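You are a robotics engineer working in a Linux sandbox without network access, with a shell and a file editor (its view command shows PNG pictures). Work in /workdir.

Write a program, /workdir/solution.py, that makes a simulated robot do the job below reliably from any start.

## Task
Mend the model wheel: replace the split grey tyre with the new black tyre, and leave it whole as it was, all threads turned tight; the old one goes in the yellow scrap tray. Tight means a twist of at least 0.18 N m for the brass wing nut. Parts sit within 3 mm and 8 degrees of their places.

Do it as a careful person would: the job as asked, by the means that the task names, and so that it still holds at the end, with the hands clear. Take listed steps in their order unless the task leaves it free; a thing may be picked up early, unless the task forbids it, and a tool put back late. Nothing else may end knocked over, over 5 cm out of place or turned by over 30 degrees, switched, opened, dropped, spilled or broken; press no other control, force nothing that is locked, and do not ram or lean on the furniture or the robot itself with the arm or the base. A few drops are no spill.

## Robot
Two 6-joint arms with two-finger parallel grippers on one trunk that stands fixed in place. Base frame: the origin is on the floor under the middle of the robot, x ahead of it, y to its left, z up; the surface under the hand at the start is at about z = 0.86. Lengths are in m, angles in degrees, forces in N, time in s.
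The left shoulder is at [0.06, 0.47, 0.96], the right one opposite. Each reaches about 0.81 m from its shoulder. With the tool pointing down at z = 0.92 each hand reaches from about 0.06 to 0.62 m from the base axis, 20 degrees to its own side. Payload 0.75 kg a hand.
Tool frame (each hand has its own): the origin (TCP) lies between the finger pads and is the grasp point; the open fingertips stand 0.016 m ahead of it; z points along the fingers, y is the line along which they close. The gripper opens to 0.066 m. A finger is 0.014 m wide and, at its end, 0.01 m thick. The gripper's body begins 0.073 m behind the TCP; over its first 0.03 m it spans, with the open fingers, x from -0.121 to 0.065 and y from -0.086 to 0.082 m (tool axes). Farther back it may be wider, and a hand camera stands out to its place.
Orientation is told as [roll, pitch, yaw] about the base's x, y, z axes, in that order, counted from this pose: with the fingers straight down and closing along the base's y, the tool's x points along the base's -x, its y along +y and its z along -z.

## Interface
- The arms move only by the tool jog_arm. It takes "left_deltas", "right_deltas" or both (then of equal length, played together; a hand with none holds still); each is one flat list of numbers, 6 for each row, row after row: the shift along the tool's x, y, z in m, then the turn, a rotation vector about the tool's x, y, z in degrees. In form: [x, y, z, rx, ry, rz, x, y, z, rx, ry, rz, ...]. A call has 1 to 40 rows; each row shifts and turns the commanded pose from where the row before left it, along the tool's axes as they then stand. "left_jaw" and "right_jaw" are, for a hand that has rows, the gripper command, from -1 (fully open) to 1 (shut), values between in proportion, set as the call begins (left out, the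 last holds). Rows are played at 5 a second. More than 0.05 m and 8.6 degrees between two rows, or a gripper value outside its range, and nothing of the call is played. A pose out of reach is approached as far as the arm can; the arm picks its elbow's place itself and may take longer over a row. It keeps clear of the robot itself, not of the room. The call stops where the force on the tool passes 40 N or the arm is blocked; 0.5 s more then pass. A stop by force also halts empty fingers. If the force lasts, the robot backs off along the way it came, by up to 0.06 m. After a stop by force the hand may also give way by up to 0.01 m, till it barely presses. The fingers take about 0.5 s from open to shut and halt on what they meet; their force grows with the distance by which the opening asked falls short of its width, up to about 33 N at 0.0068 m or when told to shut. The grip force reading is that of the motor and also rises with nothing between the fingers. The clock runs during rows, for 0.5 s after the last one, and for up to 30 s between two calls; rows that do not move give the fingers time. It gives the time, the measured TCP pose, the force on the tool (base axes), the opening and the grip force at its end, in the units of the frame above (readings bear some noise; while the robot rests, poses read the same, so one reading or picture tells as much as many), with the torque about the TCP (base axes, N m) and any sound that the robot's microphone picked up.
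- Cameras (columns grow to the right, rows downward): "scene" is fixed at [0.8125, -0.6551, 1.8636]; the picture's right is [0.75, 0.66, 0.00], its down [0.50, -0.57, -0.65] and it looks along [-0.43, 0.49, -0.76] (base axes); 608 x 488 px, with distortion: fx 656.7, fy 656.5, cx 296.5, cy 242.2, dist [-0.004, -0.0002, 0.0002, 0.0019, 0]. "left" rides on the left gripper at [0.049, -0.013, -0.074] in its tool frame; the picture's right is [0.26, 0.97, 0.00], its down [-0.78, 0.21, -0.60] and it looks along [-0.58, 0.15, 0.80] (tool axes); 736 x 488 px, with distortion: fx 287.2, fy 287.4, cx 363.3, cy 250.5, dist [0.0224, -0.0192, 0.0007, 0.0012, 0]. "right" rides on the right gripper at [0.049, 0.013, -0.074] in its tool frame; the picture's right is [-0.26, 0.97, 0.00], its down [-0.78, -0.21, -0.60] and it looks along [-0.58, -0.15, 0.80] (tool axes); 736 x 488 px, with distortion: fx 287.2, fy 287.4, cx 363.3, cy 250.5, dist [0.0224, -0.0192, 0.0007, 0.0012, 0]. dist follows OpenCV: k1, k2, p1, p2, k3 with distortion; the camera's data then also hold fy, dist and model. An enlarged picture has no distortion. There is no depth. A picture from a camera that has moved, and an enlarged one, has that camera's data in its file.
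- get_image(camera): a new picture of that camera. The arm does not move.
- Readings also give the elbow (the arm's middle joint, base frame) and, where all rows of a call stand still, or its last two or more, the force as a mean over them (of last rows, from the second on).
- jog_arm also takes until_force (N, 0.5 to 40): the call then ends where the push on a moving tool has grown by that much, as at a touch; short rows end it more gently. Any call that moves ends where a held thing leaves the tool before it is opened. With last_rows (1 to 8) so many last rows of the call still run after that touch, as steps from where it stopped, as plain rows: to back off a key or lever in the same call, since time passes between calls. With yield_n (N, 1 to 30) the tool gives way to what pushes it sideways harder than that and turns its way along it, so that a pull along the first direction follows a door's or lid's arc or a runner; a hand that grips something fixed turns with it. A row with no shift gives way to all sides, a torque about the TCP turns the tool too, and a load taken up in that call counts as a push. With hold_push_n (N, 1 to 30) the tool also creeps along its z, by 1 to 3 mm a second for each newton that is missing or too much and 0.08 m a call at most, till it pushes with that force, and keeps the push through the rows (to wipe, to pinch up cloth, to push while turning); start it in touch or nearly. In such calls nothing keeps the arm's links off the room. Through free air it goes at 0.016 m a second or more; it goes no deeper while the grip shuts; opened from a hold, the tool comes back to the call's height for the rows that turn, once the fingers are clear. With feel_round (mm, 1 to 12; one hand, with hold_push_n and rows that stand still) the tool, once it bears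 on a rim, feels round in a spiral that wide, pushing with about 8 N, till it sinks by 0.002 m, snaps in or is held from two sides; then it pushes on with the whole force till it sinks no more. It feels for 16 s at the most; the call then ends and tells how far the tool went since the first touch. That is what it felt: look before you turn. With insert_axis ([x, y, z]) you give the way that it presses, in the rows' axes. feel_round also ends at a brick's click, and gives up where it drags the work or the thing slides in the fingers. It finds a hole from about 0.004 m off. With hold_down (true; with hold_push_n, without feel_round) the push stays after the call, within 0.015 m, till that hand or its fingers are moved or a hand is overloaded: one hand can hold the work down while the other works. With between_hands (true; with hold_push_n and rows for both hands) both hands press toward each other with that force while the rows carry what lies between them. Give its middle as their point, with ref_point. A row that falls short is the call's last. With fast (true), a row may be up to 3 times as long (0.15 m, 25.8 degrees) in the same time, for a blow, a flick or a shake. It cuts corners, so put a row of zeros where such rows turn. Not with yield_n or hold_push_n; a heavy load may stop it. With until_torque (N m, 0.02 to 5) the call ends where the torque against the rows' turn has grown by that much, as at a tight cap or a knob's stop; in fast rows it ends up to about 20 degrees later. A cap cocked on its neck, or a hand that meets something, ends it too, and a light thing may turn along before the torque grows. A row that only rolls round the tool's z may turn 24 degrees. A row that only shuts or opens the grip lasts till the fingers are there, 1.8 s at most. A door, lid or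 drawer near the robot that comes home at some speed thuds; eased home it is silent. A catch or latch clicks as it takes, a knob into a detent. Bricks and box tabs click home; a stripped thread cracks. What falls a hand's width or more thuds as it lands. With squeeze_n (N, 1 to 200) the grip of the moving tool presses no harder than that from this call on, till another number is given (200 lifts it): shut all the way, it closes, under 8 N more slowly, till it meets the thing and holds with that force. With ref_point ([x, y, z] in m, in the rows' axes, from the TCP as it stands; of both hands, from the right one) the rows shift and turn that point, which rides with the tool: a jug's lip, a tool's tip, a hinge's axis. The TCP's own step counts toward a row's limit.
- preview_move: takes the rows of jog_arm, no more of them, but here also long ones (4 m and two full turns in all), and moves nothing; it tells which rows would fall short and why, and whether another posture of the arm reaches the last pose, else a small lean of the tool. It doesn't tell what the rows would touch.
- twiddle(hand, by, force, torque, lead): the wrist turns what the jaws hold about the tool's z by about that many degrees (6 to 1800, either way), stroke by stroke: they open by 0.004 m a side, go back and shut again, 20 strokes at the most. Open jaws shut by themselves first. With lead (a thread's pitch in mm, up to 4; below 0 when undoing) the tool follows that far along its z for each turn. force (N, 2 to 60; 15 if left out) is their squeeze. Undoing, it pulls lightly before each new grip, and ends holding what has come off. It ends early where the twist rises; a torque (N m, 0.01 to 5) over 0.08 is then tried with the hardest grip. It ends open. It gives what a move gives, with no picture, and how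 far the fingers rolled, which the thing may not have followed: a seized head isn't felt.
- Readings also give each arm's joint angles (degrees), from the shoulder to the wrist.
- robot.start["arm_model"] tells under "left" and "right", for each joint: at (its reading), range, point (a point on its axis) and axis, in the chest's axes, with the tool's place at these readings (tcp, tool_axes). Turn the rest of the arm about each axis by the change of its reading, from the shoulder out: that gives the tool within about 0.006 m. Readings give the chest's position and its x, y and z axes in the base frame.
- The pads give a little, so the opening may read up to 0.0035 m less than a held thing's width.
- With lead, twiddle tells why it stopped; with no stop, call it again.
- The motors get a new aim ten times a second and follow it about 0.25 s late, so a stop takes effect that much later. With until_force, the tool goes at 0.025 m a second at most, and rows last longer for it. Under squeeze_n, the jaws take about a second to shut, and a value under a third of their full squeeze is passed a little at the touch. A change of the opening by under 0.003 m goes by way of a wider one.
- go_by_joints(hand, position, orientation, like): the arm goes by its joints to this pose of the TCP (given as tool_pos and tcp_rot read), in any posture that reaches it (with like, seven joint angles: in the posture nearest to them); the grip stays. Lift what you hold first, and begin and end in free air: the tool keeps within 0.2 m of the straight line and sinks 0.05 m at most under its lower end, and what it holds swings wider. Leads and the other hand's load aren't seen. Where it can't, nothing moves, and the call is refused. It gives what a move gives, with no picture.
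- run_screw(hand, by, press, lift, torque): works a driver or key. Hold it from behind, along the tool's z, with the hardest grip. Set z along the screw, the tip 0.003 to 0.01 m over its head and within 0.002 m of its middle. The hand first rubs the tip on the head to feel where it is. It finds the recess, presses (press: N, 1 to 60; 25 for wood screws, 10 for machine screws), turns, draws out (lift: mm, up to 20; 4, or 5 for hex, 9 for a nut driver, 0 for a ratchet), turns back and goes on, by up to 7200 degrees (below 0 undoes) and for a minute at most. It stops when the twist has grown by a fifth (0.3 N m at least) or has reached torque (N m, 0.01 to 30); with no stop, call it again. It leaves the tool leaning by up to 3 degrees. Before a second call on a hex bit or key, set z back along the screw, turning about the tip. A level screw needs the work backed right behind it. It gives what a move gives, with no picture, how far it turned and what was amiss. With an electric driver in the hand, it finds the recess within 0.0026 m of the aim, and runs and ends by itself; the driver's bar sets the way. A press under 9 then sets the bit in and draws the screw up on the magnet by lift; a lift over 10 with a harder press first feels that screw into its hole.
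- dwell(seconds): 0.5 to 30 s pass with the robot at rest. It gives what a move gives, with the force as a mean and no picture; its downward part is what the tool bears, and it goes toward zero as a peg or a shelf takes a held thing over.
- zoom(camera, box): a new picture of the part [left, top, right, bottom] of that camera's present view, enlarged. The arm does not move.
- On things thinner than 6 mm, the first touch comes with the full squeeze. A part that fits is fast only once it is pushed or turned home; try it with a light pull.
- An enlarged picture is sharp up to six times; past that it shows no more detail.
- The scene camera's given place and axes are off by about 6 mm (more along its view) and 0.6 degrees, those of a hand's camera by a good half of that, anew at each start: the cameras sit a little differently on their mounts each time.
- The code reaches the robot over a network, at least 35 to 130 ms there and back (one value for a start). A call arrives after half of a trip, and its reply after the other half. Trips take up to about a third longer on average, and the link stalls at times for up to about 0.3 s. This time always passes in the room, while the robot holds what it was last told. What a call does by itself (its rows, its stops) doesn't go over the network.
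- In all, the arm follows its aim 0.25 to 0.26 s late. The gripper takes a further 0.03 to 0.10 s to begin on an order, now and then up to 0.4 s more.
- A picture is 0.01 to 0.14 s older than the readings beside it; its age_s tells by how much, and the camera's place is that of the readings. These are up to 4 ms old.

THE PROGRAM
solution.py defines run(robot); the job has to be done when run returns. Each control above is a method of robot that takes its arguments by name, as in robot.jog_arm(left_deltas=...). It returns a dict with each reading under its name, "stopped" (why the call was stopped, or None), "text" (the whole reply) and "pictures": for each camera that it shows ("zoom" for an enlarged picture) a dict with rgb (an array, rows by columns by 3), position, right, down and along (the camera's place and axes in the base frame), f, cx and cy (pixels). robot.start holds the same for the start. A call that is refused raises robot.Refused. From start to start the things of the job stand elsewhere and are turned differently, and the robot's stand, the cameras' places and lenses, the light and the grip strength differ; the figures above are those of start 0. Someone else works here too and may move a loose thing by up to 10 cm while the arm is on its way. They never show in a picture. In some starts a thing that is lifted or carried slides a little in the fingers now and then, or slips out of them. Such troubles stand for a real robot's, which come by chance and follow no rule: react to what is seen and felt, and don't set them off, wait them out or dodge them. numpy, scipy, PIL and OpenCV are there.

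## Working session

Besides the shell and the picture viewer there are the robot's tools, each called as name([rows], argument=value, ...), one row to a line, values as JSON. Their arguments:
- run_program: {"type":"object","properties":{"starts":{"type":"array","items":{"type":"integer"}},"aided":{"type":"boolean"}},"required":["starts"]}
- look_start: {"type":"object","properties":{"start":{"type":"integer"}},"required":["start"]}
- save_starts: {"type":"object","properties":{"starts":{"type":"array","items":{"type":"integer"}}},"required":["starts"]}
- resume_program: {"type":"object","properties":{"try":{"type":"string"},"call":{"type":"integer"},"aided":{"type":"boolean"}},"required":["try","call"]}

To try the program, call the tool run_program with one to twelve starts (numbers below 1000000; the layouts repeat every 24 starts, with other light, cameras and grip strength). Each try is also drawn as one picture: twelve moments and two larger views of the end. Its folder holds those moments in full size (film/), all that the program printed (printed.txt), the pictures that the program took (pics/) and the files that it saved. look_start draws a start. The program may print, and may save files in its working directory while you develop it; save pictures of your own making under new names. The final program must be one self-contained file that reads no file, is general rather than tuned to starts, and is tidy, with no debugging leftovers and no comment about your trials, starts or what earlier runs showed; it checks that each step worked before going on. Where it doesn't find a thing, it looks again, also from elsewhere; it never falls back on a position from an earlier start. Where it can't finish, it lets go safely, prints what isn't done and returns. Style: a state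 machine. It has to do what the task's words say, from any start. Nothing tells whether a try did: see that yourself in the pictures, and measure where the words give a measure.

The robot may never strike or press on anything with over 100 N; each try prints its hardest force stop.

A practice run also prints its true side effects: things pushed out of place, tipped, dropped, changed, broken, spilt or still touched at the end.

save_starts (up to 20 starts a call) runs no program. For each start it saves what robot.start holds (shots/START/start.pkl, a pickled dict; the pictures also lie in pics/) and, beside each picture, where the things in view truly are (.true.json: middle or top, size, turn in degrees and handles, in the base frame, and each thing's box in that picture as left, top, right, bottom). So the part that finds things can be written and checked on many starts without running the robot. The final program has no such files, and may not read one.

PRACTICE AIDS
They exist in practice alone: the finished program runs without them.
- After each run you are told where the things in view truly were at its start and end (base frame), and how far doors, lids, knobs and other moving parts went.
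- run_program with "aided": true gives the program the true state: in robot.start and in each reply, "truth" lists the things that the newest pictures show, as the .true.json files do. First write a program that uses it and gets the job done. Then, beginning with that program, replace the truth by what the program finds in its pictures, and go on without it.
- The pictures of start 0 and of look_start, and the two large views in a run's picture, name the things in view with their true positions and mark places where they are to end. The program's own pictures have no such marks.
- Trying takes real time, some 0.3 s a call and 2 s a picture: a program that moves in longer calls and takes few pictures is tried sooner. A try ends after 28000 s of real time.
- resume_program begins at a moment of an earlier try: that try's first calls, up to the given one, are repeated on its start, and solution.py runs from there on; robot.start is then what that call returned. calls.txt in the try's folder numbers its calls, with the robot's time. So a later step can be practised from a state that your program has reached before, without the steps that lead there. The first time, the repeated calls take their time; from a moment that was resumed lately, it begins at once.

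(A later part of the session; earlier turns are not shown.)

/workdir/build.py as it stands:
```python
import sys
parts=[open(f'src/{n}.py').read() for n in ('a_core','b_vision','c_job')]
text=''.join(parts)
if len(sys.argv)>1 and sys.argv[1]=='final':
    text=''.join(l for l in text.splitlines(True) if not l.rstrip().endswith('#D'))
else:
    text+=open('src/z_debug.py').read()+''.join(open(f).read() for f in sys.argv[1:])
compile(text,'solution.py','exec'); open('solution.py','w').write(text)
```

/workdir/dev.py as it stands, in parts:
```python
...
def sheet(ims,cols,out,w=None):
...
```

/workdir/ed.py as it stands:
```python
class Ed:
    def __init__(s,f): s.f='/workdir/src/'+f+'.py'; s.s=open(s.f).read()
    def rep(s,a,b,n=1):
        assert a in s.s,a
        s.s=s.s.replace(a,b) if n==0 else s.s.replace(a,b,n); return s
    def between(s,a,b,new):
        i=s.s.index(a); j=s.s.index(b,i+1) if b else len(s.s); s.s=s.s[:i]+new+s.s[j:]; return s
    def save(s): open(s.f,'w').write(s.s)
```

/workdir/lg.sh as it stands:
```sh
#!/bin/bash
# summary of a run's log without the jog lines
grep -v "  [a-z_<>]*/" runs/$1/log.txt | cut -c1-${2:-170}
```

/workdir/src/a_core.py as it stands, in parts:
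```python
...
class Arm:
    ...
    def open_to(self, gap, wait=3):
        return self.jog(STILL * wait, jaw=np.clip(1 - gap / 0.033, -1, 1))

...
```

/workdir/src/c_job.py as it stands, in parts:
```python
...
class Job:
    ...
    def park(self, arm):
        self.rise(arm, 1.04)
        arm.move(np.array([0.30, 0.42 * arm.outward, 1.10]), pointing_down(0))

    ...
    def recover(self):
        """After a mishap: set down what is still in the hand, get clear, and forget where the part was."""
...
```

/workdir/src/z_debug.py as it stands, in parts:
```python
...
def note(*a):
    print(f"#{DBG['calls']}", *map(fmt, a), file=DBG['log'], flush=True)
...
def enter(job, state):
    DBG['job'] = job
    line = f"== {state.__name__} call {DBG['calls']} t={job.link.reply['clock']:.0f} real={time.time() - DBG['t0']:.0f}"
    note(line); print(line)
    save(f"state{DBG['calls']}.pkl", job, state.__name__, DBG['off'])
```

```bash
cd /workdir && cat > /tmp/e.py <<'EOF'
from ed import Ed
e=Ed('c_job')
e.between("def run(robot):",None,'''def run(robot):
    job = Job(robot)
    state, trouble, mishaps = job.find_wheel, None, 0
    for _ in range(60):
        try:
            if trouble:
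                job.recover()
            trouble = None
            enter(job, state)  #D
            state = state()
        except (Mishap, robot.Refused) as mishap:
            print('Mishap:', mishap)
            note('MISHAP', mishap)  #D
            trouble, mishaps = mishap, mishaps + 1
        except Failed as failure:
            trouble = failure
            break
        if state is None or mishaps > 12:
            break
    for step in [job.recover] * bool(trouble) + [job.withdraw]:
        try:
            step()
        except (Failed, robot.Refused) as failure:
            print('While clearing the hands:', failure)
    if state is None:
        print('Done: the new tyre is on, the wing nut is tight and the old tyre is in the tray.')
    else:
        print(f'Not done: "{state.__name__.replace("_", " ")}" and the steps after it;', trouble or 'too many tries')
''')
e.rep('''            arm.open_to(0.066, 1)


def run''','''            arm.open_to(0.066, 1)

    def withdraw(self):
        if self.busy:
            self.park(self.busy)


def run''')
e.save()
EOF
PYTHONPATH=. python3 /tmp/e.py && python3 build.py && tail -45 src/c_job.py
```

```text
            if self.aloft(arm):
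                self.width = arm.now().gap
                self.rise(arm, self.TRAVEL)
                self.put_down(arm, *self.free_spot(part, [arm, self.main]), look=False)
        finally:
            self.held = None
            if part:
                part.pose = None
            arm.open_to(max(0.04, arm.now().gap + 0.01))
            self.rise(arm, self.TRAVEL)
            arm.open_to(0.066, 1)

    def withdraw(self):
        if self.busy:
            self.park(self.busy)


def run(robot):
    job = Job(robot)
    state, trouble, mishaps = job.find_wheel, None, 0
    for _ in range(60):
        try:
            if trouble:
                job.recover()
            trouble = None
            enter(job, state)  #D
            state = state()
        except (Mishap, robot.Refused) as mishap:
            print('Mishap:', mishap)
            note('MISHAP', mishap)  #D
            trouble, mishaps = mishap, mishaps + 1
        except Failed as failure:
            trouble = failure
            break
        if state is None or mishaps > 12:
            break
    for step in [job.recover] * bool(trouble) + [job.withdraw]:
        try:
            step()
        except (Failed, robot.Refused) as failure:
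            print('While clearing the hands:', failure)
    if state is None:
        print('Done: the new tyre is on, the wing nut is tight and the old tyre is in the tray.')
    else:
        print(f'Not done: "{state.__name__.replace("_", " ")}" and the steps after it;', trouble or 'too many tries')
```

run_program(starts=[2,3,5,6,8,11,14,20], aided=true)

```text
start 2: the program ran to its end; ended at 847 s after 729 calls; force stops 0; side effects: none; picture: runs/028_start2/film.png
truly, at the start (base frame, m): new black tyre middle [0.452, -0.194, 0.872], turned -25.0 degrees; red bead ring middle [0.4, 0.03, 0.922], turned -90.0 degrees; brass wing nut middle [0.4, 0.03, 0.935], turned -90.0 degrees; split grey tyre middle [0.4, 0.03, 0.906], turned -90.0 degrees; yellow scrap tray top [0.376, 0.167, 0.864], turned -70.0 degrees; yellow scrap tray middle [0.376, 0.167, 0.872], turned -70.0 degrees; failed grey print with shifted layers middle [0.556, -0.069, 0.867], turned 164.0 degrees; right catch of the spare battery middle [0.596, 0.05, 0.919], slid to -0.0 (shut 0.0, open 0.003); spare drill battery middle [0.63, 0.05, 0.918], turned 0.0 degrees; battery charger middle [0.63, 0.03, 0.884], turned 0.0 degrees; battery charger plug middle [0.65, 0.248, 0.96], turned 0.0 degrees; battery charger cord middle [0.625, 0.19, 0.874]; left catch of the spare battery middle [0.664, 0.05, 0.919], slid to -0.0 (shut 0.0, open 0.003)
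truly, at the end (base frame, m): new black tyre middle [0.4, 0.03, 0.906], turned -97.0 degrees; red bead ring middle [0.4, 0.03, 0.922], turned -146.0 degrees; brass wing nut middle [0.4, 0.03, 0.934], turned -135.0 degrees; split grey tyre middle [0.378, 0.169, 0.876], turned -53.0 degrees; yellow scrap tray top [0.376, 0.167, 0.864], turned -70.0 degrees; yellow scrap tray middle [0.376, 0.167, 0.872], turned -70.0 degrees; white USB test lamp middle [0.597, -0.419, 0.864], turned 105.0 degrees; battery charger plug middle [0.65, 0.248, 0.96], turned 0.0 degrees
truly, parts that move: right catch of the spare battery slides from 0 (shut) to 3 (open) mm: -0 at the start, -0 to -0 on the way, -0 at the end; left catch of the spare battery slides from 0 (shut) to 3 (open) mm: -0 at the start, -0 to -0 on the way, -0 at the end
== find_wheel call 0 t=0 real=0
== undo_nut call 24 t=36 real=41
== remove_nut call 174 t=242 real=286
== remove_ring call 174 t=242 real=286
== remove_ring call 243 t=301 real=348
== scrap_tyre call 243 t=301 real=348
== scrap_tyre call 312 t=361 real=405
== fit_tyre call 312 t=361 real=405
== fit_tyre call 472 t=524 real=547
== fit_ring call 472 t=524 real=547
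== fit_ring call 533 t=580 real=604
== start_nut call 533 t=580 real=604
== drive_nut call 583 t=629 real=651
== tighten_nut call 682 t=784 real=824
== inspect call 714 t=831 real=876
Done: the new tyre is on, the wing nut is tight and the old tyre is in the tray.

start 3: the program ran to its end; ended at 899 s after 761 calls; force stops 0; side effects: none; picture: runs/028_start3/film.png
truly, at the start (base frame, m): new black tyre middle [0.491, -0.095, 0.872], turned -75.0 degrees; red bead ring middle [0.4, -0.07, 0.922], turned -90.0 degrees; brass wing nut middle [0.4, -0.07, 0.935], turned -90.0 degrees; split grey tyre middle [0.4, -0.07, 0.906], turned -90.0 degrees; yellow scrap tray top [0.462, 0.07, 0.864], turned -106.0 degrees; yellow scrap tray middle [0.462, 0.07, 0.872], turned -106.0 degrees; right catch of the spare battery middle [0.597, -0.05, 0.919], slid to -0.0 (shut 0.0, open 0.003); failed grey print with shifted layers middle [0.556, -0.169, 0.867], turned 164.0 degrees; battery charger plug middle [0.65, 0.148, 0.96], turned 0.0 degrees; spare drill battery middle [0.63, -0.05, 0.918], turned 0.0 degrees; battery charger cord middle [0.625, 0.09, 0.874]; battery charger middle [0.63, -0.07, 0.884], turned 0.0 degrees; left catch of the spare battery middle [0.664, -0.05, 0.919], slid to -0.0 (shut 0.0, open 0.003)
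truly, at the end (base frame, m): new black tyre middle [0.4, -0.069, 0.906], turned -64.0 degrees; red bead ring middle [0.399, -0.07, 0.922], turned 75.0 degrees; brass wing nut middle [0.4, -0.07, 0.934], turned 145.0 degrees; split grey tyre middle [0.461, 0.076, 0.876], turned -86.0 degrees; yellow scrap tray top [0.462, 0.07, 0.864], turned -106.0 degrees; white USB test lamp middle [0.597, -0.519, 0.864], turned 105.0 degrees; failed grey print with shifted layers middle [0.556, -0.169, 0.867], turned 164.0 degrees; wooden backing block middle [0.65, -0.29, 0.879], turned 94.0 degrees
truly, parts that move: right catch of the spare battery slides from 0 (shut) to 3 (open) mm: -0 at the start, -0 to -0 on the way, -0 at the end; left catch of the spare battery slides from 0 (shut) to 3 (open) mm: -0 at the start, -0 to -0 on the way, -0 at the end
== find_wheel call 0 t=0 real=1
== undo_nut call 24 t=36 real=42
== remove_nut call 160 t=232 real=278
== remove_ring call 160 t=232 real=278
== remove_ring call 227 t=291 real=340
== scrap_tyre call 227 t=291 real=340
== scrap_tyre call 378 t=447 real=487
== fit_tyre call 378 t=447 real=487
== fit_tyre call 485 t=557 real=602
== fit_ring call 485 t=557 real=602
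== fit_ring call 547 t=612 real=657
== start_nut call 547 t=612 real=657
== drive_nut call 600 t=666 real=711
== tighten_nut call 715 t=836 real=890
== inspect call 748 t=885 real=951
Done: the new tyre is on, the wing nut is tight and the old tyre is in the tray.

start 5: the program ran to its end; ended at 1120 s after 937 calls; force stops 0; side effects: none; picture: runs/028_start5/film.png
truly, at the start (base frame, m): new black tyre middle [0.474, 0.078, 0.872], turned -139.0 degrees; red bead ring middle [0.4, 0.08, 0.922], turned -90.0 degrees; brass wing nut middle [0.4, 0.08, 0.935], turned -90.0 degrees; split grey tyre middle [0.4, 0.08, 0.906], turned -90.0 degrees; yellow scrap tray top [0.443, -0.136, 0.864], turned 92.0 degrees; yellow scrap tray middle [0.443, -0.136, 0.872], turned 92.0 degrees; right catch of the spare battery middle [0.596, 0.1, 0.919], slid to -0.0 (shut 0.0, open 0.003); failed grey print with shifted layers middle [0.556, -0.019, 0.867], turned 164.0 degrees; battery charger plug middle [0.65, 0.298, 0.96], turned 0.0 degrees; spare drill battery middle [0.63, 0.1, 0.918], turned 0.0 degrees; battery charger cord middle [0.625, 0.24, 0.874]; battery charger middle [0.63, 0.08, 0.884], turned 0.0 degrees; left catch of the spare battery middle [0.664, 0.1, 0.919], slid to -0.0 (shut 0.0, open 0.003); wooden backing block middle [0.65, -0.14, 0.879], turned 94.0 degrees
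truly, at the end (base frame, m): new black tyre middle [0.4, 0.08, 0.906], turned -178.0 degrees; red bead ring middle [0.4, 0.08, 0.922], turned 32.0 degrees; brass wing nut middle [0.4, 0.08, 0.934], turned -126.0 degrees; split grey tyre middle [0.449, -0.133, 0.876], turned -116.0 degrees; yellow scrap tray top [0.443, -0.136, 0.864], turned 92.0 degrees; white USB test lamp middle [0.597, -0.369, 0.864], turned 105.0 degrees; yellow scrap tray middle [0.443, -0.136, 0.872], turned 92.0 degrees; battery charger plug middle [0.65, 0.298, 0.96], turned 0.0 degrees; battery charger cord middle [0.625, 0.24, 0.874]
truly, parts that move: right catch of the spare battery slides from 0 (shut) to 3 (open) mm: -0 at the start, -0 to -0 on the way, -0 at the end; left catch of the spare battery slides from 0 (shut) to 3 (open) mm: -0 at the start, -0 to -0 on the way, -0 at the end
== find_wheel call 0 t=0 real=0
== undo_nut call 24 t=35 real=43
== remove_nut call 225 t=292 real=338
== remove_ring call 225 t=292 real=338
== remove_ring call 288 t=348 real=403
== scrap_tyre call 288 t=348 real=403
== scrap_tyre call 435 t=502 real=549
== fit_tyre call 435 t=502 real=549
== fit_tyre call 523 t=586 real=629
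== fit_ring call 523 t=586 real=629
== fit_ring call 582 t=639 real=683
== start_nut call 582 t=639 real=683
== drive_nut call 636 t=695 real=742
== tighten_nut call 740 t=860 real=926
== inspect call 767 t=901 real=980
== scrap_tyre call 801 t=938 real=1029
Mishap: the grey tyre is out of reach
== scrap_tyre call 806 t=944 real=1034
== inspect call 865 t=1018 real=1138
Done: the new tyre is on, the wing nut is tight and the old tyre is in the tray.

start 6: the program ran to its end; ended at 777 s after 676 calls; force stops 0; side effects: none; picture: runs/028_start6/film.png
truly, at the start (base frame, m): new black tyre middle [0.353, -0.015, 0.872], turned -162.0 degrees; red bead ring middle [0.4, 0.08, 0.922], turned -90.0 degrees; brass wing nut middle [0.4, 0.08, 0.935], turned -90.0 degrees; split grey tyre middle [0.4, 0.08, 0.906], turned -90.0 degrees; yellow scrap tray top [0.36, 0.198, 0.864], turned -77.0 degrees; yellow scrap tray middle [0.36, 0.198, 0.872], turned -77.0 degrees; right catch of the spare battery middle [0.596, 0.1, 0.919], slid to -0.0 (shut 0.0, open 0.003); failed grey print with shifted layers middle [0.556, -0.019, 0.867], turned 164.0 degrees; battery charger plug middle [0.65, 0.298, 0.96], turned 0.0 degrees; spare drill battery middle [0.63, 0.1, 0.918], turned 0.0 degrees; battery charger cord middle [0.625, 0.24, 0.874]; battery charger middle [0.63, 0.08, 0.884], turned 0.0 degrees; wooden backing block middle [0.65, -0.14, 0.879], turned 94.0 degrees
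truly, at the end (base frame, m): new black tyre middle [0.4, 0.08, 0.906], turned -159.0 degrees; red bead ring middle [0.4, 0.079, 0.922], turned -53.0 degrees; brass wing nut middle [0.4, 0.08, 0.934], turned -133.0 degrees; split grey tyre middle [0.362, 0.195, 0.876], turned -51.0 degrees; yellow scrap tray top [0.36, 0.198, 0.864], turned -77.0 degrees; yellow scrap tray middle [0.36, 0.198, 0.872], turned -77.0 degrees; white USB test lamp middle [0.597, -0.369, 0.864], turned 105.0 degrees; battery charger plug middle [0.65, 0.298, 0.96], turned 0.0 degrees; battery charger cord middle [0.625, 0.24, 0.874]
truly, parts that move: right catch of the spare battery slides from 0 (shut) to 3 (open) mm: -0 at the start, -0 to -0 on the way, -0 at the end
== find_wheel call 0 t=0 real=0
== undo_nut call 24 t=35 real=42
== remove_nut call 204 t=268 real=318
== remove_ring call 204 t=268 real=318
== remove_ring call 265 t=320 real=375
== scrap_tyre call 265 t=320 real=375
== scrap_tyre call 342 t=386 real=442
== fit_tyre call 342 t=386 real=442
== fit_tyre call 428 t=461 real=518
== fit_ring call 428 t=461 real=518
== fit_ring call 492 t=517 real=574
== start_nut call 492 t=517 real=574
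== drive_nut call 560 t=582 real=640
== tighten_nut call 630 t=713 real=792
== inspect call 662 t=761 real=858
Done: the new tyre is on, the wing nut is tight and the old tyre is in the tray.

start 8: the program ran to its end; ended at 855 s after 779 calls; force stops 0; side effects: none; picture: runs/028_start8/film.png
truly, at the start (base frame, m): new black tyre middle [0.376, -0.134, 0.872], turned 82.0 degrees; red bead ring middle [0.45, -0.12, 0.922], turned -90.0 degrees; brass wing nut middle [0.45, -0.12, 0.935], turned -90.0 degrees; split grey tyre middle [0.45, -0.12, 0.906], turned -90.0 degrees; yellow scrap tray top [0.466, 0.066, 0.864], turned -89.0 degrees; yellow scrap tray middle [0.466, 0.066, 0.872], turned -89.0 degrees; failed grey print with shifted layers middle [0.606, -0.219, 0.867], turned 164.0 degrees; right catch of the spare battery middle [0.646, -0.1, 0.919], slid to -0.0 (shut 0.0, open 0.003); spare drill battery middle [0.68, -0.1, 0.918], turned 0.0 degrees; battery charger plug middle [0.7, 0.098, 0.96], turned 0.0 degrees; battery charger middle [0.68, -0.12, 0.884], turned 0.0 degrees
truly, at the end (base frame, m): new black tyre middle [0.45, -0.12, 0.906], turned 103.0 degrees; red bead ring middle [0.451, -0.12, 0.922], turned 47.0 degrees; brass wing nut middle [0.45, -0.12, 0.934], turned 142.0 degrees; split grey tyre middle [0.467, 0.065, 0.876], turned -33.0 degrees; yellow scrap tray top [0.466, 0.066, 0.864], turned -89.0 degrees; failed grey print with shifted layers middle [0.606, -0.219, 0.867], turned 164.0 degrees; white USB test lamp middle [0.647, -0.569, 0.864], turned 105.0 degrees
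truly, parts that move: right catch of the spare battery slides from 0 (shut) to 3 (open) mm: -0 at the start, -0 to -0 on the way, -0 at the end
== find_wheel call 0 t=0 real=0
== undo_nut call 24 t=33 real=38
== remove_nut call 202 t=252 real=284
== remove_ring call 202 t=252 real=284
== remove_ring call 261 t=301 real=336
== scrap_tyre call 261 t=301 real=336
== scrap_tyre call 404 t=439 real=467
== fit_tyre call 404 t=439 real=467
== fit_tyre call 490 t=516 real=539
== fit_ring call 490 t=516 real=539
== fit_ring call 552 t=568 real=591
== start_nut call 552 t=568 real=591
== drive_nut call 613 t=624 real=648
== tighten_nut call 734 t=797 real=838
== inspect call 765 t=839 real=888
Done: the new tyre is on, the wing nut is tight and the old tyre is in the tray.

start 11: the program ran to its end; ended at 824 s after 759 calls; force stops 0; side effects: none; picture: runs/028_start11/film.png
truly, at the start (base frame, m): new black tyre middle [0.464, -0.068, 0.872], turned -61.0 degrees; red bead ring middle [0.4, 0.03, 0.922], turned -90.0 degrees; brass wing nut middle [0.4, 0.03, 0.935], turned -90.0 degrees; split grey tyre middle [0.4, 0.03, 0.906], turned -90.0 degrees; yellow scrap tray top [0.384, 0.152, 0.864], turned -112.0 degrees; yellow scrap tray middle [0.384, 0.152, 0.872], turned -112.0 degrees; failed grey print with shifted layers middle [0.556, -0.069, 0.867], turned 164.0 degrees; right catch of the spare battery middle [0.596, 0.05, 0.919], slid to -0.0 (shut 0.0, open 0.003); spare drill battery middle [0.63, 0.05, 0.918], turned 0.0 degrees; battery charger plug middle [0.65, 0.248, 0.96], turned 0.0 degrees; battery charger cord middle [0.625, 0.19, 0.874]; battery charger middle [0.63, 0.03, 0.884], turned 0.0 degrees
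truly, at the end (base frame, m): new black tyre middle [0.4, 0.03, 0.906], turned -102.0 degrees; red bead ring middle [0.4, 0.031, 0.922], turned 46.0 degrees; brass wing nut middle [0.4, 0.03, 0.934], turned 44.0 degrees; split grey tyre middle [0.385, 0.153, 0.876], turned -40.0 degrees; yellow scrap tray top [0.384, 0.152, 0.864], turned -112.0 degrees; yellow scrap tray middle [0.384, 0.152, 0.872], turned -112.0 degrees; white USB test lamp middle [0.597, -0.419, 0.864], turned 105.0 degrees; battery charger plug middle [0.65, 0.248, 0.96], turned 0.0 degrees
truly, parts that move: right catch of the spare battery slides from 0 (shut) to 3 (open) mm: -0 at the start, -0 to -0 on the way, -0 at the end
== find_wheel call 0 t=0 real=0
== undo_nut call 24 t=35 real=45
== remove_nut call 194 t=254 real=312
== remove_ring call 194 t=254 real=312
== remove_ring call 254 t=306 real=371
== scrap_tyre call 254 t=306 real=371
== scrap_tyre call 327 t=367 real=435
== fit_tyre call 327 t=367 real=435
Mishap: the black tyre is not seen in the hand
== fit_tyre call 391 t=424 real=494
== fit_tyre call 480 t=496 real=567
== fit_ring call 480 t=496 real=567
== fit_ring call 540 t=546 real=619
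== start_nut call 540 t=546 real=619
== drive_nut call 604 t=605 real=681
== tighten_nut call 715 t=766 real=871
== inspect call 744 t=808 real=925
Done: the new tyre is on, the wing nut is tight and the old tyre is in the tray.

start 14: the program ran to its end; ended at 965 s after 856 calls; force stops 0; side effects: none; picture: runs/028_start14/film.png
truly, at the start (base frame, m): new black tyre middle [0.463, -0.179, 0.872], turned 118.0 degrees; red bead ring middle [0.4, 0.03, 0.922], turned -90.0 degrees; brass wing nut middle [0.4, 0.03, 0.935], turned -90.0 degrees; split grey tyre middle [0.4, 0.03, 0.906], turned -90.0 degrees; yellow scrap tray top [0.41, 0.192, 0.864], turned -75.0 degrees; yellow scrap tray middle [0.41, 0.192, 0.872], turned -75.0 degrees; failed grey print with shifted layers middle [0.556, -0.069, 0.867], turned 164.0 degrees; right catch of the spare battery middle [0.596, 0.05, 0.919], slid to -0.0 (shut 0.0, open 0.003); spare drill battery middle [0.63, 0.05, 0.918], turned 0.0 degrees; battery charger plug middle [0.65, 0.248, 0.96], turned 0.0 degrees; battery charger cord middle [0.625, 0.19, 0.874]; battery charger middle [0.63, 0.03, 0.884], turned 0.0 degrees; left catch of the spare battery middle [0.664, 0.05, 0.919], slid to -0.0 (shut 0.0, open 0.003)
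truly, at the end (base frame, m): new black tyre middle [0.4, 0.03, 0.906], turned 143.0 degrees; red bead ring middle [0.4, 0.03, 0.922], turned 39.0 degrees; brass wing nut middle [0.4, 0.03, 0.934], turned -133.0 degrees; split grey tyre middle [0.411, 0.196, 0.876], turned -49.0 degrees; yellow scrap tray top [0.41, 0.192, 0.864], turned -75.0 degrees; yellow scrap tray middle [0.41, 0.192, 0.872], turned -75.0 degrees; white USB test lamp middle [0.597, -0.419, 0.864], turned 105.0 degrees; battery charger plug middle [0.65, 0.248, 0.96], turned 0.0 degrees
truly, parts that move: right catch of the spare battery slides from 0 (shut) to 3 (open) mm: -0 at the start, -0 to -0 on the way, -0 at the end; left catch of the spare battery slides from 0 (shut) to 3 (open) mm: -0 at the start, -0 to -0 on the way, -0 at the end
== find_wheel call 0 t=0 real=0
== undo_nut call 24 t=36 real=44
== remove_nut call 219 t=280 real=335
== remove_ring call 219 t=280 real=335
== remove_ring call 286 t=337 real=398
== scrap_tyre call 286 t=337 real=398
== scrap_tyre call 358 t=400 real=464
== fit_tyre call 358 t=400 real=464
== fit_tyre call 534 t=588 real=664
== fit_ring call 534 t=588 real=664
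Mishap: stopped in row 4 (left hand): the held thing left the tool; the commanded pose is now the measured one
== fit_ring call 564 t=616 real=688
Mishap: stopped in row 5 (left hand): the held thing left the tool; the commanded pose is now the measured one
== fit_ring call 600 t=647 real=716
== fit_ring call 670 t=706 real=784
== start_nut call 670 t=706 real=784
== drive_nut call 726 t=760 real=850
== tighten_nut call 810 t=903 real=1008
== inspect call 839 t=946 real=1068
Done: the new tyre is on, the wing nut is tight and the old tyre is in the tray.

start 20: the program ran to its end; ended at 765 s after 685 calls; force stops 0; side effects: none; picture: runs/028_start20/film.png
truly, at the start (base frame, m): new black tyre middle [0.469, -0.015, 0.872], turned 165.0 degrees; red bead ring middle [0.4, 0.08, 0.922], turned -90.0 degrees; brass wing nut middle [0.4, 0.08, 0.935], turned -90.0 degrees; split grey tyre middle [0.4, 0.08, 0.906], turned -90.0 degrees; yellow scrap tray top [0.432, 0.205, 0.864], turned -79.0 degrees; yellow scrap tray middle [0.432, 0.205, 0.872], turned -79.0 degrees; right catch of the spare battery middle [0.596, 0.1, 0.919], slid to -0.0 (shut 0.0, open 0.003); failed grey print with shifted layers middle [0.556, -0.019, 0.867], turned 164.0 degrees; spare drill battery middle [0.63, 0.1, 0.918], turned 0.0 degrees; battery charger plug middle [0.65, 0.298, 0.96], turned 0.0 degrees; battery charger cord middle [0.625, 0.24, 0.874]; battery charger middle [0.63, 0.08, 0.884], turned 0.0 degrees; left catch of the spare battery middle [0.664, 0.1, 0.919], slid to -0.0 (shut 0.0, open 0.003); wooden backing block middle [0.65, -0.14, 0.879], turned 94.0 degrees
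truly, at the end (base frame, m): new black tyre middle [0.4, 0.08, 0.906], turned 177.0 degrees; red bead ring middle [0.4, 0.081, 0.922], turned 176.0 degrees; brass wing nut middle [0.4, 0.08, 0.934], turned 55.0 degrees; split grey tyre middle [0.434, 0.21, 0.876], turned -45.0 degrees; yellow scrap tray top [0.432, 0.205, 0.864], turned -79.0 degrees; yellow scrap tray middle [0.432, 0.205, 0.872], turned -79.0 degrees; white USB test lamp middle [0.597, -0.369, 0.864], turned 105.0 degrees; battery charger plug middle [0.65, 0.298, 0.96], turned 0.0 degrees; battery charger cord middle [0.625, 0.24, 0.874]
truly, parts that move: right catch of the spare battery slides from 0 (shut) to 3 (open) mm: -0 at the start, -0 to -0 on the way, -0 at the end; left catch of the spare battery slides from 0 (shut) to 3 (open) mm: -0 at the start, -0 to -0 on the way, -0 at the end
== find_wheel call 0 t=0 real=0
== undo_nut call 24 t=34 real=40
== remove_nut call 161 t=224 real=268
== remove_ring call 161 t=224 real=268
== remove_ring call 221 t=276 real=323
== scrap_tyre call 221 t=276 real=323
== scrap_tyre call 297 t=339 real=387
== fit_tyre call 297 t=339 real=387
== fit_tyre call 389 t=418 real=463
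== fit_ring call 389 t=418 real=463
Mishap: the bead ring is not as it should be
== fit_ring call 402 t=430 real=475
== fit_ring call 475 t=491 real=537
== start_nut call 475 t=491 real=537
== drive_nut call 535 t=548 real=591
== tighten_nut call 644 t=710 real=785
== inspect call 670 t=749 real=833
Done: the new tyre is on, the wing nut is tight and the old tyre is in the tray.
```

```bash
cd /workdir && ./lg.sh 028_start5 150 | sed -n '/== inspect call 767/,$p' | head -70; echo; ./lg.sh 028_start11 150 | sed -n '/== fit_tyre call 327/,/== fit_tyre call 480/p'
```

```text
#767 == inspect call 767 t=901 real=980
#772 SEE76 spot brass wing nut [  1.   -1.  923.4] tilt 2.0 yaw 54 m=0.70 | true [  0.    0.  925.6] tilt 0 yaw -126.0
#774 SEE77 spot red bead ring [  0.2   0.3 918.2] tilt 2.2 yaw 88 m=0.63 | true [  0.    0.  918.1] tilt 0 yaw 32.0
#777 tray [  51.8 -217.2  860. ] 5.0 0.6776 [  43. -216.  872.]
#779 SEE78 locate split grey tyre [180.6 279.1 876.8] tilt 90.1 yaw 134 m=0.19 | true [  49.  -213.   864.1] tilt 0 yaw -116.0
#780 SEE79 locate split grey tyre [220.2 -69.7 875.2] tilt 40.2 yaw -167 m=0.17 | true [  49.  -213.   864.1] tilt 0 yaw -116.0
#781 SEE80 locate split grey tyre [213.3 -65.9 873.7] tilt 37.7 yaw 153 m=0.21 | true [  49.  -213.   864.1] tilt 0 yaw -116.0
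#785 SEE81 locate split grey tyre [  0.2  38.  872.7] tilt 40.5 yaw 91 m=0.13 | true [  49.  -213.   864.1] tilt 0 yaw -116.0
#787 SEE82 locate split grey tyre [ 270.2 -110.5  874.4] tilt 39.4 yaw 107 m=0.11 | true [  49.  -213.   864.1] tilt 0 yaw -116.0
#789 SEE83 locate split grey tyre [268.   54.2 880.1] tilt 38.7 yaw 90 m=0.09 | true [  49.  -213.   864.1] tilt 0 yaw -116.0
#793 SEE84 locate split grey tyre [-26.1   7.4 921.8] tilt 88.7 yaw -46 m=0.02 | true [  49.  -213.   864.1] tilt 0 yaw -116.0
#795 SEE85 locate split grey tyre [180.5 279.7 876.2] tilt 89.8 yaw -47 m=0.19 | true [  49.  -213.   864.1] tilt 0 yaw -116.0
#796 SEE86 locate split grey tyre [231.4 -65.6 872.9] tilt 36.4 yaw 154 m=0.19 | true [  49.  -213.   864.1] tilt 0 yaw -116.0
#797 SEE87 locate split grey tyre [213.3 -65.9 873.6] tilt 37.8 yaw 153 m=0.20 | true [  49.  -213.   864.1] tilt 0 yaw -116.0
#801 SEE88 locate split grey tyre [272.3 -52.1 876.9] tilt 94.2 yaw -22 m=0.41 | true [  49.  -213.   864.1] tilt 0 yaw -116.0
#801 == scrap_tyre call 801 t=938 real=1029
#804 MISHAP the grey tyre is out of reach
#806 == scrap_tyre call 806 t=944 real=1034
#808 SEE89 locate split grey tyre [168.3 258.2 882.2] tilt 89.5 yaw 119 m=0.22 | true [  49.  -213.   864.1] tilt 0 yaw -116.0
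#809 SEE90 locate split grey tyre [231.4 -65.6 872.8] tilt 36.4 yaw 155 m=0.19 | true [  49.  -213.   864.1] tilt 0 yaw -116.0
#810 SEE91 locate split grey tyre [213.3 -65.9 873.6] tilt 37.8 yaw 153 m=0.21 | true [  49.  -213.   864.1] tilt 0 yaw -116.0
#814 SEE92 locate split grey tyre [294.6 -46.8 877.4] tilt 90.0 yaw 163 m=0.16 | true [  49.  -213.   864.1] tilt 0 yaw -116.0
#816 SEE93 locate split grey tyre [160.7 -82.7 879.5] tilt 39.1 yaw 74 m=0.11 | true [  49.  -213.   864.1] tilt 0 yaw -116.0
#818 SEE94 locate split grey tyre [  48.9 -209.8  865.1] tilt 0.5 yaw -0 m=0.30 | true [  49.  -213.   864.1] tilt 0 yaw -116.0
#821 SEE95 locate split grey tyre [-15.4   8.6 911.6] tilt 90.5 yaw 75 m=0.09 | true [  49.  -213.   864.1] tilt 0 yaw -116.0
#823 SEE96 locate split grey tyre [168.1 258.6 881.9] tilt 90.7 yaw -61 m=0.22 | true [  49.  -213.   864.1] tilt 0 yaw -116.0
#824 SEE97 locate split grey tyre [231.4 -65.5 872.7] tilt 36.3 yaw 155 m=0.19 | true [  49.  -213.   864.1] tilt 0 yaw -116.0
#825 SEE98 locate split grey tyre [213.3 -65.9 873.6] tilt 37.8 yaw 153 m=0.21 | true [  49.  -213.   864.1] tilt 0 yaw -116.0
#829 SEE99 locate split grey tyre [286.6 -43.6 883. ] tilt 89.8 yaw -16 m=0.18 | true [  49.  -213.   864.1] tilt 0 yaw -116.0
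#831 SEE100 locate split grey tyre [160.6 -80.  882. ] tilt 40.4 yaw 76 m=0.09 | true [  49.  -213.   864.1] tilt 0 yaw -116.0
#833 SEE101 locate split grey tyre [255.8 -43.8 873.9] tilt 25.5 yaw 76 m=0.14 | true [  49.  -213.   864.1] tilt 0 yaw -116.0
#837 SEE102 locate split grey tyre [-21.6 -25.4 923.1] tilt 93.7 yaw 89 m=0.04 | true [  49.  -213.   864.1] tilt 0 yaw -116.0
#839 SEE103 locate split grey tyre [168.2 258.2 882.2] tilt 89.5 yaw 119 m=0.21 | true [  49.  -213.   864.1] tilt 0 yaw -116.0
#840 SEE104 locate split grey tyre [220.1 -69.7 875.1] tilt 40.2 yaw -167 m=0.17 | true [  49.  -213.   864.1] tilt 0 yaw -116.0
#841 SEE105 locate split grey tyre [213.3 -65.9 873.6] tilt 37.7 yaw 153 m=0.20 | true [  49.  -213.   864.1] tilt 0 yaw -116.0
#845 SEE106 locate split grey tyre [234.2 -36.4 878.7] tilt 40.2 yaw 90 m=0.24 | true [  49.  -213.   864.1] tilt 0 yaw -116.0
#847 SEE107 locate split grey tyre [296.2 -27.1 879.5] tilt 90.5 yaw -166 m=0.29 | true [  49.  -213.   864.1] tilt 0 yaw -116.0
#849 SEE108 locate split grey tyre [166.7 -95.1 876.3] tilt 90.9 yaw 1 m=0.13 | true [  49.  -213.   864.1] tilt 0 yaw -116.0
#853 SEE109 locate split grey tyre [  4.   -2.5 903.2] tilt 24.6 yaw 61 m=0.06 | true [  49.  -213.   864.1] tilt 0 yaw -116.0
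#855 SEE110 locate split grey tyre [168.3 258.1 882.4] tilt 89.4 yaw 119 m=0.22 | true [  49.  -213.   864.1] tilt 0 yaw -116.0
#856 SEE111 locate split grey tyre [231.4 -65.6 872.8] tilt 36.4 yaw 154 m=0.19 | true [  49.  -213.   864.1] tilt 0 yaw -116.0
#857 SEE112 locate split grey tyre [213.3 -65.9 873.6] tilt 37.8 yaw 153 m=0.20 | true [  49.  -213.   864.1] tilt 0 yaw -116.0
#861 SEE113 locate split grey tyre [148.8 -75.9 863.9] tilt 11.3 yaw -44 m=0.05 | true [  49.  -213.   864.1] tilt 0 yaw -116.0
#863 SEE114 locate split grey tyre [-177.2 -148.2  873.9] tilt 39.8 yaw -90 m=0.15 | true [  49.  -213.   864.1] tilt 0 yaw -116.0
#865 SEE115 locate split grey tyre [  50.6 -212.   864.6] tilt 0.9 yaw -0 m=0.54 | true [  49.  -213.   864.1] tilt 0 yaw -116.0
#865 == inspect call 865 t=1018 real=1138
#869 SEE116 spot brass wing nut [  0.8  -0.6 923.3] tilt 1.9 yaw 54 m=0.69 | true [  0.    0.  925.6] tilt 0 yaw -126.0
#871 SEE117 spot red bead ring [  0.    0.4 918. ] tilt 0.4 yaw 88 m=0.64 | true [  0.    0.  918.1] tilt 0 yaw 32.0
#874 tray [  51.8 -217.2  860. ] 5.0 0.6775 [  43. -216.  872.]
#876 SEE118 locate split grey tyre [180.5 279.7 876.1] tilt 89.9 yaw -47 m=0.19 | true [  49.  -213.   864.1] tilt 0 yaw -116.0
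#877 SEE119 locate split grey tyre [231.5 -65.6 872.9] tilt 36.2 yaw 155 m=0.19 | true [  49.  -213.   864.1] tilt 0 yaw -116.0
#878 SEE120 locate split grey tyre [213.3 -65.9 873.6] tilt 37.8 yaw 153 m=0.21 | true [  49.  -213.   864.1] tilt 0 yaw -116.0
#882 SEE121 locate split grey tyre [ 306.4 -143.7  860. ] tilt 0.8 yaw -0 m=0.01 | true [  49.  -213.   864.1] tilt 0 yaw -116.0
#884 SEE122 locate split grey tyre [364.4 -16.5 877. ] tilt 90.2 yaw 151 m=0.24 | true [  49.  -213.   864.1] tilt 0 yaw -116.0
#886 SEE123 locate split grey tyre [ -4.6  43.7 873.9] tilt 40.1 yaw 76 m=0.11 | true [  49.  -213.   864.1] tilt 0 yaw -116.0
#890 SEE124 locate split grey tyre [-15.4   9.8 912.5] tilt 89.6 yaw -103 m=0.11 | true [  49.  -213.   864.1] tilt 0 yaw -116.0
#892 SEE125 locate split grey tyre [168.3 258.3 882.5] tilt 89.4 yaw 119 m=0.22 | true [  49.  -213.   864.1] tilt 0 yaw -116.0
#893 SEE126 locate split grey tyre [220.  -69.7 874.5] tilt 40.9 yaw -167 m=0.18 | true [  49.  -213.   864.1] tilt 0 yaw -116.0
#894 SEE127 locate split grey tyre [213.3 -65.9 873.6] tilt 37.8 yaw 153 m=0.20 | true [  49.  -213.   864.1] tilt 0 yaw -116.0
#898 SEE128 locate split grey tyre [285.8 -42.9 883.1] tilt 89.2 yaw -15 m=0.18 | true [  49.  -213.   864.1] tilt 0 yaw -116.0
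#900 SEE129 locate split grey tyre [259.3 -50.8 872.9] tilt 24.5 yaw 75 m=0.12 | true [  49.  -213.   864.1] tilt 0 yaw -116.0
#902 SEE130 locate split grey tyre [169.2 -86.1 874.4] tilt 39.5 yaw 75 m=0.09 | true [  49.  -213.   864.1] tilt 0 yaw -116.0
#906 SEE131 locate split grey tyre [-21.2 -26.  925. ] tilt 86.4 yaw -91 m=0.04 | true [  49.  -213.   864.1] tilt 0 yaw -116.0
#908 SEE132 locate split grey tyre [168.3 258.3 882.5] tilt 89.6 yaw 120 m=0.20 | true [  49.  -213.   864.1] tilt 0 yaw -116.0
#909 SEE133 locate split grey tyre [231.5 -65.5 872.8] tilt 36.0 yaw 155 m=0.19 | true [  49.  -213.   864.1] tilt 0 yaw -116.0
#910 SEE134 locate split grey tyre [213.3 -65.9 873.6] tilt 37.7 yaw 153 m=0.20 | true [  49.  -213.   864.1] tilt 0 yaw -116.0
#914 SEE135 locate split grey tyre [303.6 -12.1 875.9] tilt 39.7 yaw 138 m=0.37 | true [  49.  -213.   864.1] tilt 0 yaw -116.0
#916 SEE136 locate split grey tyre [262.4 -31.3 880.3] tilt 36.8 yaw 135 m=0.27 | true [  49.  -213.   864.1] tilt 0 yaw -116.0
#918 SEE137 locate split grey tyre [166.  -93.8 875.5] tilt 92.3 yaw 0 m=0.08 | true [  49.  -213.   864.1] tilt 0 yaw -116.0
#922 SEE138 locate split grey tyre [  3.3  -3.6 902.7] tilt 20.7 yaw 91 m=0.07 | true [  49.  -213.   864.1] tilt 0 yaw -116.0

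#327 == fit_tyre call 327 t=367 real=435
#329 SEE37 locate new black tyre [ 65.5 -98.4 861.1] tilt 0.0 yaw -0 m=0.62 | true [ 64.  -98.  860.1] tilt 0 yaw -61.0
#334 SEE38 spot rim [  0.   -0.3 889.9] tilt 0.3 yaw -0 m=0.67 | true [  0.    0.  889.5] tilt 0 yaw -57.0
#337 grasp black tyre left roll -6.8 lean 24.0 cost 29.2
#342 SEE39 spot new black tyre [  60.6 -101.4  860.3] tilt 0.9 yaw 2 m=0.34 | true [ 64.  -98.  860.1] tilt 0 yaw -61.0
#366 SEE40 in_hand new black tyre [ 59.  -98.2 879.7] tilt 0.7 yaw 3 m=0.24 | true [ 62.  -96.  879.1] tilt 0 yaw -61.0
#366 MISHAP the black tyre is not seen in the hand
#370 spot [0.09  0.058 0.05 ] 0.058 0.0016
#388 SEE41 spot new black tyre [ 90.5  57.9 859.4] tilt 0.9 yaw -8 m=0.36 | true [ 90.   61.  860.1] tilt 0 yaw -71.0
#391 == fit_tyre call 391 t=424 real=494
#393 SEE42 locate new black tyre [ 92.   60.5 860.1] tilt 0.3 yaw -1 m=0.60 | true [ 90.   61.  860.1] tilt 0 yaw -71.0
#397 SEE43 spot rim [  0.2  -0.1 890.2] tilt 0.2 yaw 0 m=0.68 | true [  0.    0.  889.5] tilt 0 yaw -57.0
#400 grasp black tyre left roll 11.6 lean 0. cost 0.9009
#405 SEE44 spot new black tyre [ 91.9  57.5 859.7] tilt 0.4 yaw -1 m=0.51 | true [ 90.   61.  860.1] tilt 0 yaw -71.0
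#425 SEE45 in_hand new black tyre [ 90.8  59.  876.4] tilt 0.9 yaw 1 m=0.55 | true [ 89.   62.  876.1] tilt 1 yaw -71.0
#425 held black tyre [ 0.6  0.1 24.6] [-1.4 -0.3] 148.7
#430 SEE46 in_hand new black tyre [  0.3   0.9 955.3] tilt 4.9 yaw -19 m=0.49 | true [  0.    1.  955.1] tilt 5 yaw -94.0
#430 held black tyre [ 0.5  0.1 24.7] [-1.3 -0.3] 147.2
#476 came to 0.8947
#480 SEE47 spot new black tyre [ -0.1   0.3 894.2] tilt 0.5 yaw -20 m=0.44 | true [  0.    1.  894.1] tilt 0 yaw -94.0
#480 == fit_tyre call 480 t=496 real=567
```

```bash
cd /workdir && ./lg.sh 028_start14 150 | sed -n '/== fit_ring call 534/,/== start_nut/p'; grep -B6 -A2 "left the tool" runs/028_start14/log.txt | cut -c1-220 | head -30;  ./lg.sh 028_start20 150 | sed -n '/== fit_ring call 389/,/== start_nut/p'; cat ds.py; cat dev.py | head -40
```

```text
#534 == fit_ring call 534 t=588 real=664
#537 grasp bead ring left roll 31.3 lean 0. cost 2.2
#543 SEE63 spot red bead ring [-84.4 -42.5 861.1] tilt 0.5 yaw 16 m=0.82 | true [-85.  -40.  860.1] tilt 0 yaw -115.0
#560 SEE64 in_hand red bead ring [-84.2 -39.3 883. ] tilt 1.6 yaw 15 m=0.82 | true [-85.  -37.  882.1] tilt 2 yaw -115.0
#560 held bead ring [ 0.3  0.2 16.8] [-0.461 -0.375] 135.2
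#562 MISHAP stopped in row 4 (left hand): the held thing left the tool; the commanded pose is now the measured one
#564 == fit_ring call 564 t=616 real=688
#566 SEE65 locate red bead ring [-86.6 -42.2 860.5] tilt 1.0 yaw -0 m=0.84 | true [-87.  -44.  860.1] tilt 0 yaw -106.0
#569 grasp bead ring left roll 31.5 lean 0. cost 2.6
#574 SEE66 spot red bead ring [-86.5 -45.9 860.9] tilt 0.5 yaw 1 m=0.84 | true [-87.  -44.  860.1] tilt 0 yaw -106.0
#597 SEE67 in_hand red bead ring [-87.3 -43.7 883.1] tilt 1.4 yaw 2 m=0.83 | true [-88.  -41.  882.1] tilt 1 yaw -106.0
#597 held bead ring [-0.5  0.2 17.4] [-1.1 -0.7] 148.1
#598 MISHAP stopped in row 5 (left hand): the held thing left the tool; the commanded pose is now the measured one
#600 == fit_ring call 600 t=647 real=716
#602 SEE68 locate red bead ring [-91.4 -40.7 860.6] tilt 1.1 yaw 0 m=0.83 | true [-92.  -42.  860.1] tilt 0 yaw -108.0
#605 grasp bead ring left roll 46.8 lean 0. cost 3.4
#609 SEE69 spot red bead ring [-91.3 -44.6 860.8] tilt 0.5 yaw -0 m=0.82 | true [-92.  -42.  860.1] tilt 0 yaw -108.0
#630 SEE70 in_hand red bead ring [-90.9 -43.3 883.3] tilt 1.5 yaw 0 m=0.80 | true [-92.  -41.  883.1] tilt 1 yaw -108.0
#630 held bead ring [ 0.2  0.1 17.8] [-0.5 -0.5] 165.4
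#635 SEE71 in_hand red bead ring [  2.1  -2.4 959.7] tilt 3.9 yaw -37 m=0.82 | true [  2.   -2.  960.1] tilt 4 yaw -145.0
#635 held bead ring [ 0.3  0.1 17.7] [-0.5 -0.3] 165.5
#666 came to 0.9183
#670 SEE72 spot red bead ring [  0.3   0.4 918.5] tilt 0.2 yaw -37 m=0.74 | true [  0.    1.  918.1] tilt 0 yaw -145.0
#670 == fit_ring call 670 t=706 real=784
#670 == start_nut call 670 t=706 real=784
#557   lift/rise/move l foot=[-85.5 -40.1 871.5] lean=[1.6 0.3] roll=31 aim=[ 3.1 -2.6 13.7] gap=40.6 F=[-1.2  0.1 -2.5] Tz=0.0  
#558   lift/rise/move l foot=[-85.5 -39.9 881.7] lean=[2.  0.3] roll=31 aim=[ 2.8 -2.6 17.1] gap=40.6 F=[ 2.1 -0.  -2.1] Tz=-0.01  
#559   in_hand/close_up/look l foot=[-85.4 -40.4 883.2] lean=[1.8 0.3] roll=32 aim=[ 2.4 -2.4 15.6] gap=40.6 F=[ 0.8  0.  -3.1] Tz=0.03  
#560 SEE64 in_hand red bead ring [-84.2 -39.3 883. ] tilt 1.6 yaw 15 m=0.82 | true [-85.  -37.  882.1] tilt 2 yaw -115.0
#560 held bead ring [ 0.3  0.2 16.8] [-0.461 -0.375] 135.2
#561   travel/rise/move l foot=[-83.7 -38.7 983.8] lean=[ 0.4 -0.2] roll=32 aim=[ 0.9 -2.9  3.9] gap=40.6 F=[-6.1  0.3 -2.8] Tz=0.02  
#562   put_on/travel/move l foot=[-26.6 -15.3 976.5] lean=[-2.3 -0. ] roll=8 aim=[0. 0. 0.] gap=0.0 F=[-0.1 -1.7 -1.4] Tz=-0.04 stopped in row 4 (left hand): the held thing left the tool; the commanded pose is now the me
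#562 MISHAP stopped in row 4 (left hand): the held thing left the tool; the commanded pose is now the measured one
#563   _run_code/recover/open_to l p=[-27.4 -14.  995.5] lean=[-2.6  0.1] roll=8 aim=[ 1.1 -0.2 -2.2] gap=40.0 F=[-6.9 -0.2 -1.5] Tz=-0.05  
#564   _run_code/recover/open_to l p=[-26.5 -13.5 995.6] lean=[-2.6  0.1] roll=8 aim=[ 1.  -1.2 -2.3] gap=65.9 F=[3.6 0.  2. ] Tz=0.0  
--
#593   take/shut/open_to l p=[-87.2 -45.8 878. ] lean=[-1.4 -0.1] roll=31 aim=[ 1.4 -3.  -2.9] gap=39.8 F=[ 2.4 -0.2  1. ] Tz=0.0  
#594   lift/rise/move l foot=[-87.6 -43.1 871. ] lean=[1.8 0.3] roll=31 aim=[ 4.  -3.3 11.1] gap=39.8 F=[-0.5  0.4 -3.4] Tz=0.01  
#595   lift/rise/move l foot=[-87.4 -43.3 882.6] lean=[2.  0.3] roll=31 aim=[ 3.4 -3.4 13.4] gap=39.8 F=[ 1.4  0.1 -4. ] Tz=0.01  
#596   in_hand/close_up/look l foot=[-87.4 -43.3 883.4] lean=[2.  0.3] roll=31 aim=[ 3.4 -3.4 12.6] gap=39.8 F=[ 1.2  1.2 -3.2] Tz=0.0  
#597 SEE67 in_hand red bead ring [-87.3 -43.7 883.1] tilt 1.4 yaw 2 m=0.83 | true [-88.  -41.  882.1] tilt 1 yaw -106.0
#597 held bead ring [-0.5  0.2 17.4] [-1.1 -0.7] 148.1
#598   travel/rise/move l foot=[-87.7 -43.3 981.4] lean=[ 0.3 -0. ] roll=32 aim=[0. 0. 0.] gap=0.2 F=[ 6.8 -0.   3.5] Tz=0.0 stopped in row 5 (left hand): the held thing left the tool; the commanded pose is now the measu
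#598 MISHAP stopped in row 5 (left hand): the held thing left the tool; the commanded pose is now the measured one
#599   _run_code/recover/open_to l p=[-88.4 -42.8 998.6] lean=[-0.9 -0.1] roll=32 aim=[ 0.1 -0.   0.1] gap=40.3 F=[6.  0.4 2.1] Tz=0.0  
#600   _run_code/recover/open_to l p=[-88.3 -42.6 999.5] lean=[-1.1 -0.1] roll=32 aim=[ 0.2 -0.2 -0.8] gap=66.2 F=[-8.1  0.5 -2.9] Tz=0.0  
#389 == fit_ring call 389 t=418 real=463
#392 grasp bead ring left roll 45.0 lean 0. cost 2.9
#398 SEE43 spot red bead ring [-57.3 -82.7 864.1] tilt 3.1 yaw -46 m=0.01 | true [ -81.  -116.   860.1] tilt 0 yaw -96.0
#398 MISHAP the bead ring is not as it should be
#402 == fit_ring call 402 t=430 real=475
#404 SEE44 locate red bead ring [ -81.2 -110.2  859.2] tilt 2.0 yaw -2 m=0.78 | true [ -81.  -116.   860.1] tilt 0 yaw -96.0
#407 grasp bead ring left roll 18.4 lean 0. cost 2.9
#412 SEE45 spot red bead ring [ -82.3 -116.1  861.1] tilt 0.6 yaw -2 m=0.82 | true [ -81.  -116.   860.1] tilt 0 yaw -96.0
#427 SEE46 in_hand red bead ring [ -81.5 -114.3  877.6] tilt 0.8 yaw -2 m=0.82 | true [ -81.  -114.   876.1] tilt 1 yaw -96.0
#427 held bead ring [ 0.3  0.1 17. ] [-0.9 -0.2] 137.4
#432 SEE47 in_hand red bead ring [  0.6  -0.1 955.8] tilt 3.1 yaw -7 m=0.82 | true [  0.    0.  956.1] tilt 4 yaw -101.0
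#432 held bead ring [ 0.3  0.1 17. ] [-1.  -0.2] 137.5
#470 came to 0.9181
#475 SEE48 spot red bead ring [  0.5   0.2 918.2] tilt 0.3 yaw -7 m=0.71 | true [  1.    0.  918.1] tilt 0 yaw -101.0
#475 == fit_ring call 475 t=491 real=537
#475 == start_nut call 475 t=491 real=537
import pickle,glob,os,sys,json,numpy as np,cv2
os.makedirs('/workdir/tmp/w',exist_ok=True); _c=os.getcwd(); os.chdir('/workdir/tmp/w'); sys.path.insert(0,'/workdir')
import solution as S
from solution import *
os.chdir(_c); S.record=lambda *a:None; S.note=lambda *a:None
SH={'brass wing nut':NUT,'red bead ring':RING,'split grey tyre':OLD_TYRE,'new black tyre':NEW_TYRE,'rim':RIM,'wheel':WHEEL}
def sees(run):
    return [dict(pickle.load(open(f,'rb')),n=int(f[-7:-4]),run=run) for f in sorted(glob.glob(f'/workdir/runs/{run}/see*.pkl'))]
_J={}
def picfile(d):
    run=d['run']
    if run not in _J: _J[run]=[(f,json.load(open(f))) for f in sorted(glob.glob(f'/workdir/runs/{run}/pics/*zoom.json'))]
    c=[(abs(j['f']-d['f'])+abs(j['cx']-d['middle'][0])+abs(j['cy']-d['middle'][1]),abs(int(os.path.basename(f).split('_')[0])-d['call']),f,j) for f,j in _J[run]]
    c=[x for x in c if x[0]<0.3]
    return min(c,key=lambda x:x[1])[2:]
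def view(d,white=None):
    f,j=picfile(d); A=d['axes']
    v=View(dict(rgb=cv2.imread(f[:-5]+'.png')[:,:,::-1].copy(),f=d['f'],cx=d['middle'][0],cy=d['middle'][1],position=d['place'],right=A[:,0],down=A[:,1],along=A[:,2]),whites(d,j))

    if d['tool']: v.tool=Pose(*d['tool'])
    return v
def whites(d,j):
    run=d['run']; W={c:white_of(cv2.imread(f'/workdir/runs/{run}/pics/000_{c}.png')[:,:,::-1]) for c in('left','right','scene')}
    if not d['tool']: return W['scene']
    t=Pose(*d['tool']); return W['left' if t.inverse().carry(d['place'])[1]<0 else 'right']
import json,cv2,numpy as np,glob,os,pickle
from scipy.spatial.transform import Rotation as Rot
from scipy.optimize import least_squares
np.set_printoptions(precision=4,suppress=True,linewidth=170)
def load(path):
    path=path.replace('.png','')
    d=json.load(open(path+'.json'))
    for k in ('position','right','down','along','dist'):
        if k in d: d[k]=np.array(d[k],float)
    d['rgb']=cv2.imread(path+'.png')[:,:,::-1].copy()
    return d
def sheet(ims,cols,out,w=None):
    if w: ims=[cv2.resize(i,(w,int(w*i.shape[0]/i.shape[1])),interpolation=cv2.INTER_AREA) for i in ims]
    H=max(i.shape[0] for i in ims);W=max(i.shape[1] for i in ims)
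    rows=(len(ims)+cols-1)//cols
    S=np.zeros((rows*H,cols*W,3),np.uint8)
    for k,i in enumerate(ims):
        if i.ndim==2: i=np.dstack([i]*3)
        S[k//cols*H:k//cols*H+i.shape[0],k%cols*W:k%cols*W+i.shape[1]]=i
    cv2.imwrite(out,S[:,:,::-1])
```

```bash
cd /workdir && cat > sh.py <<'EOF'
import sys,cv2
from dev import sheet
ims=[]
for a in sys.argv[1:]:
    run,ns=a.split(':')
    for n in ns.split(','):
        ims.append(cv2.imread(f'runs/{run}/see{int(n):03d}.jpg')[:,:,::-1])
sheet(ims,min(3,len(ims)),'tmp/s.png',520)
EOF
python3 sh.py 028_start11:39,40,41 028_start5:88,94,135
```

```text
(no output)
```

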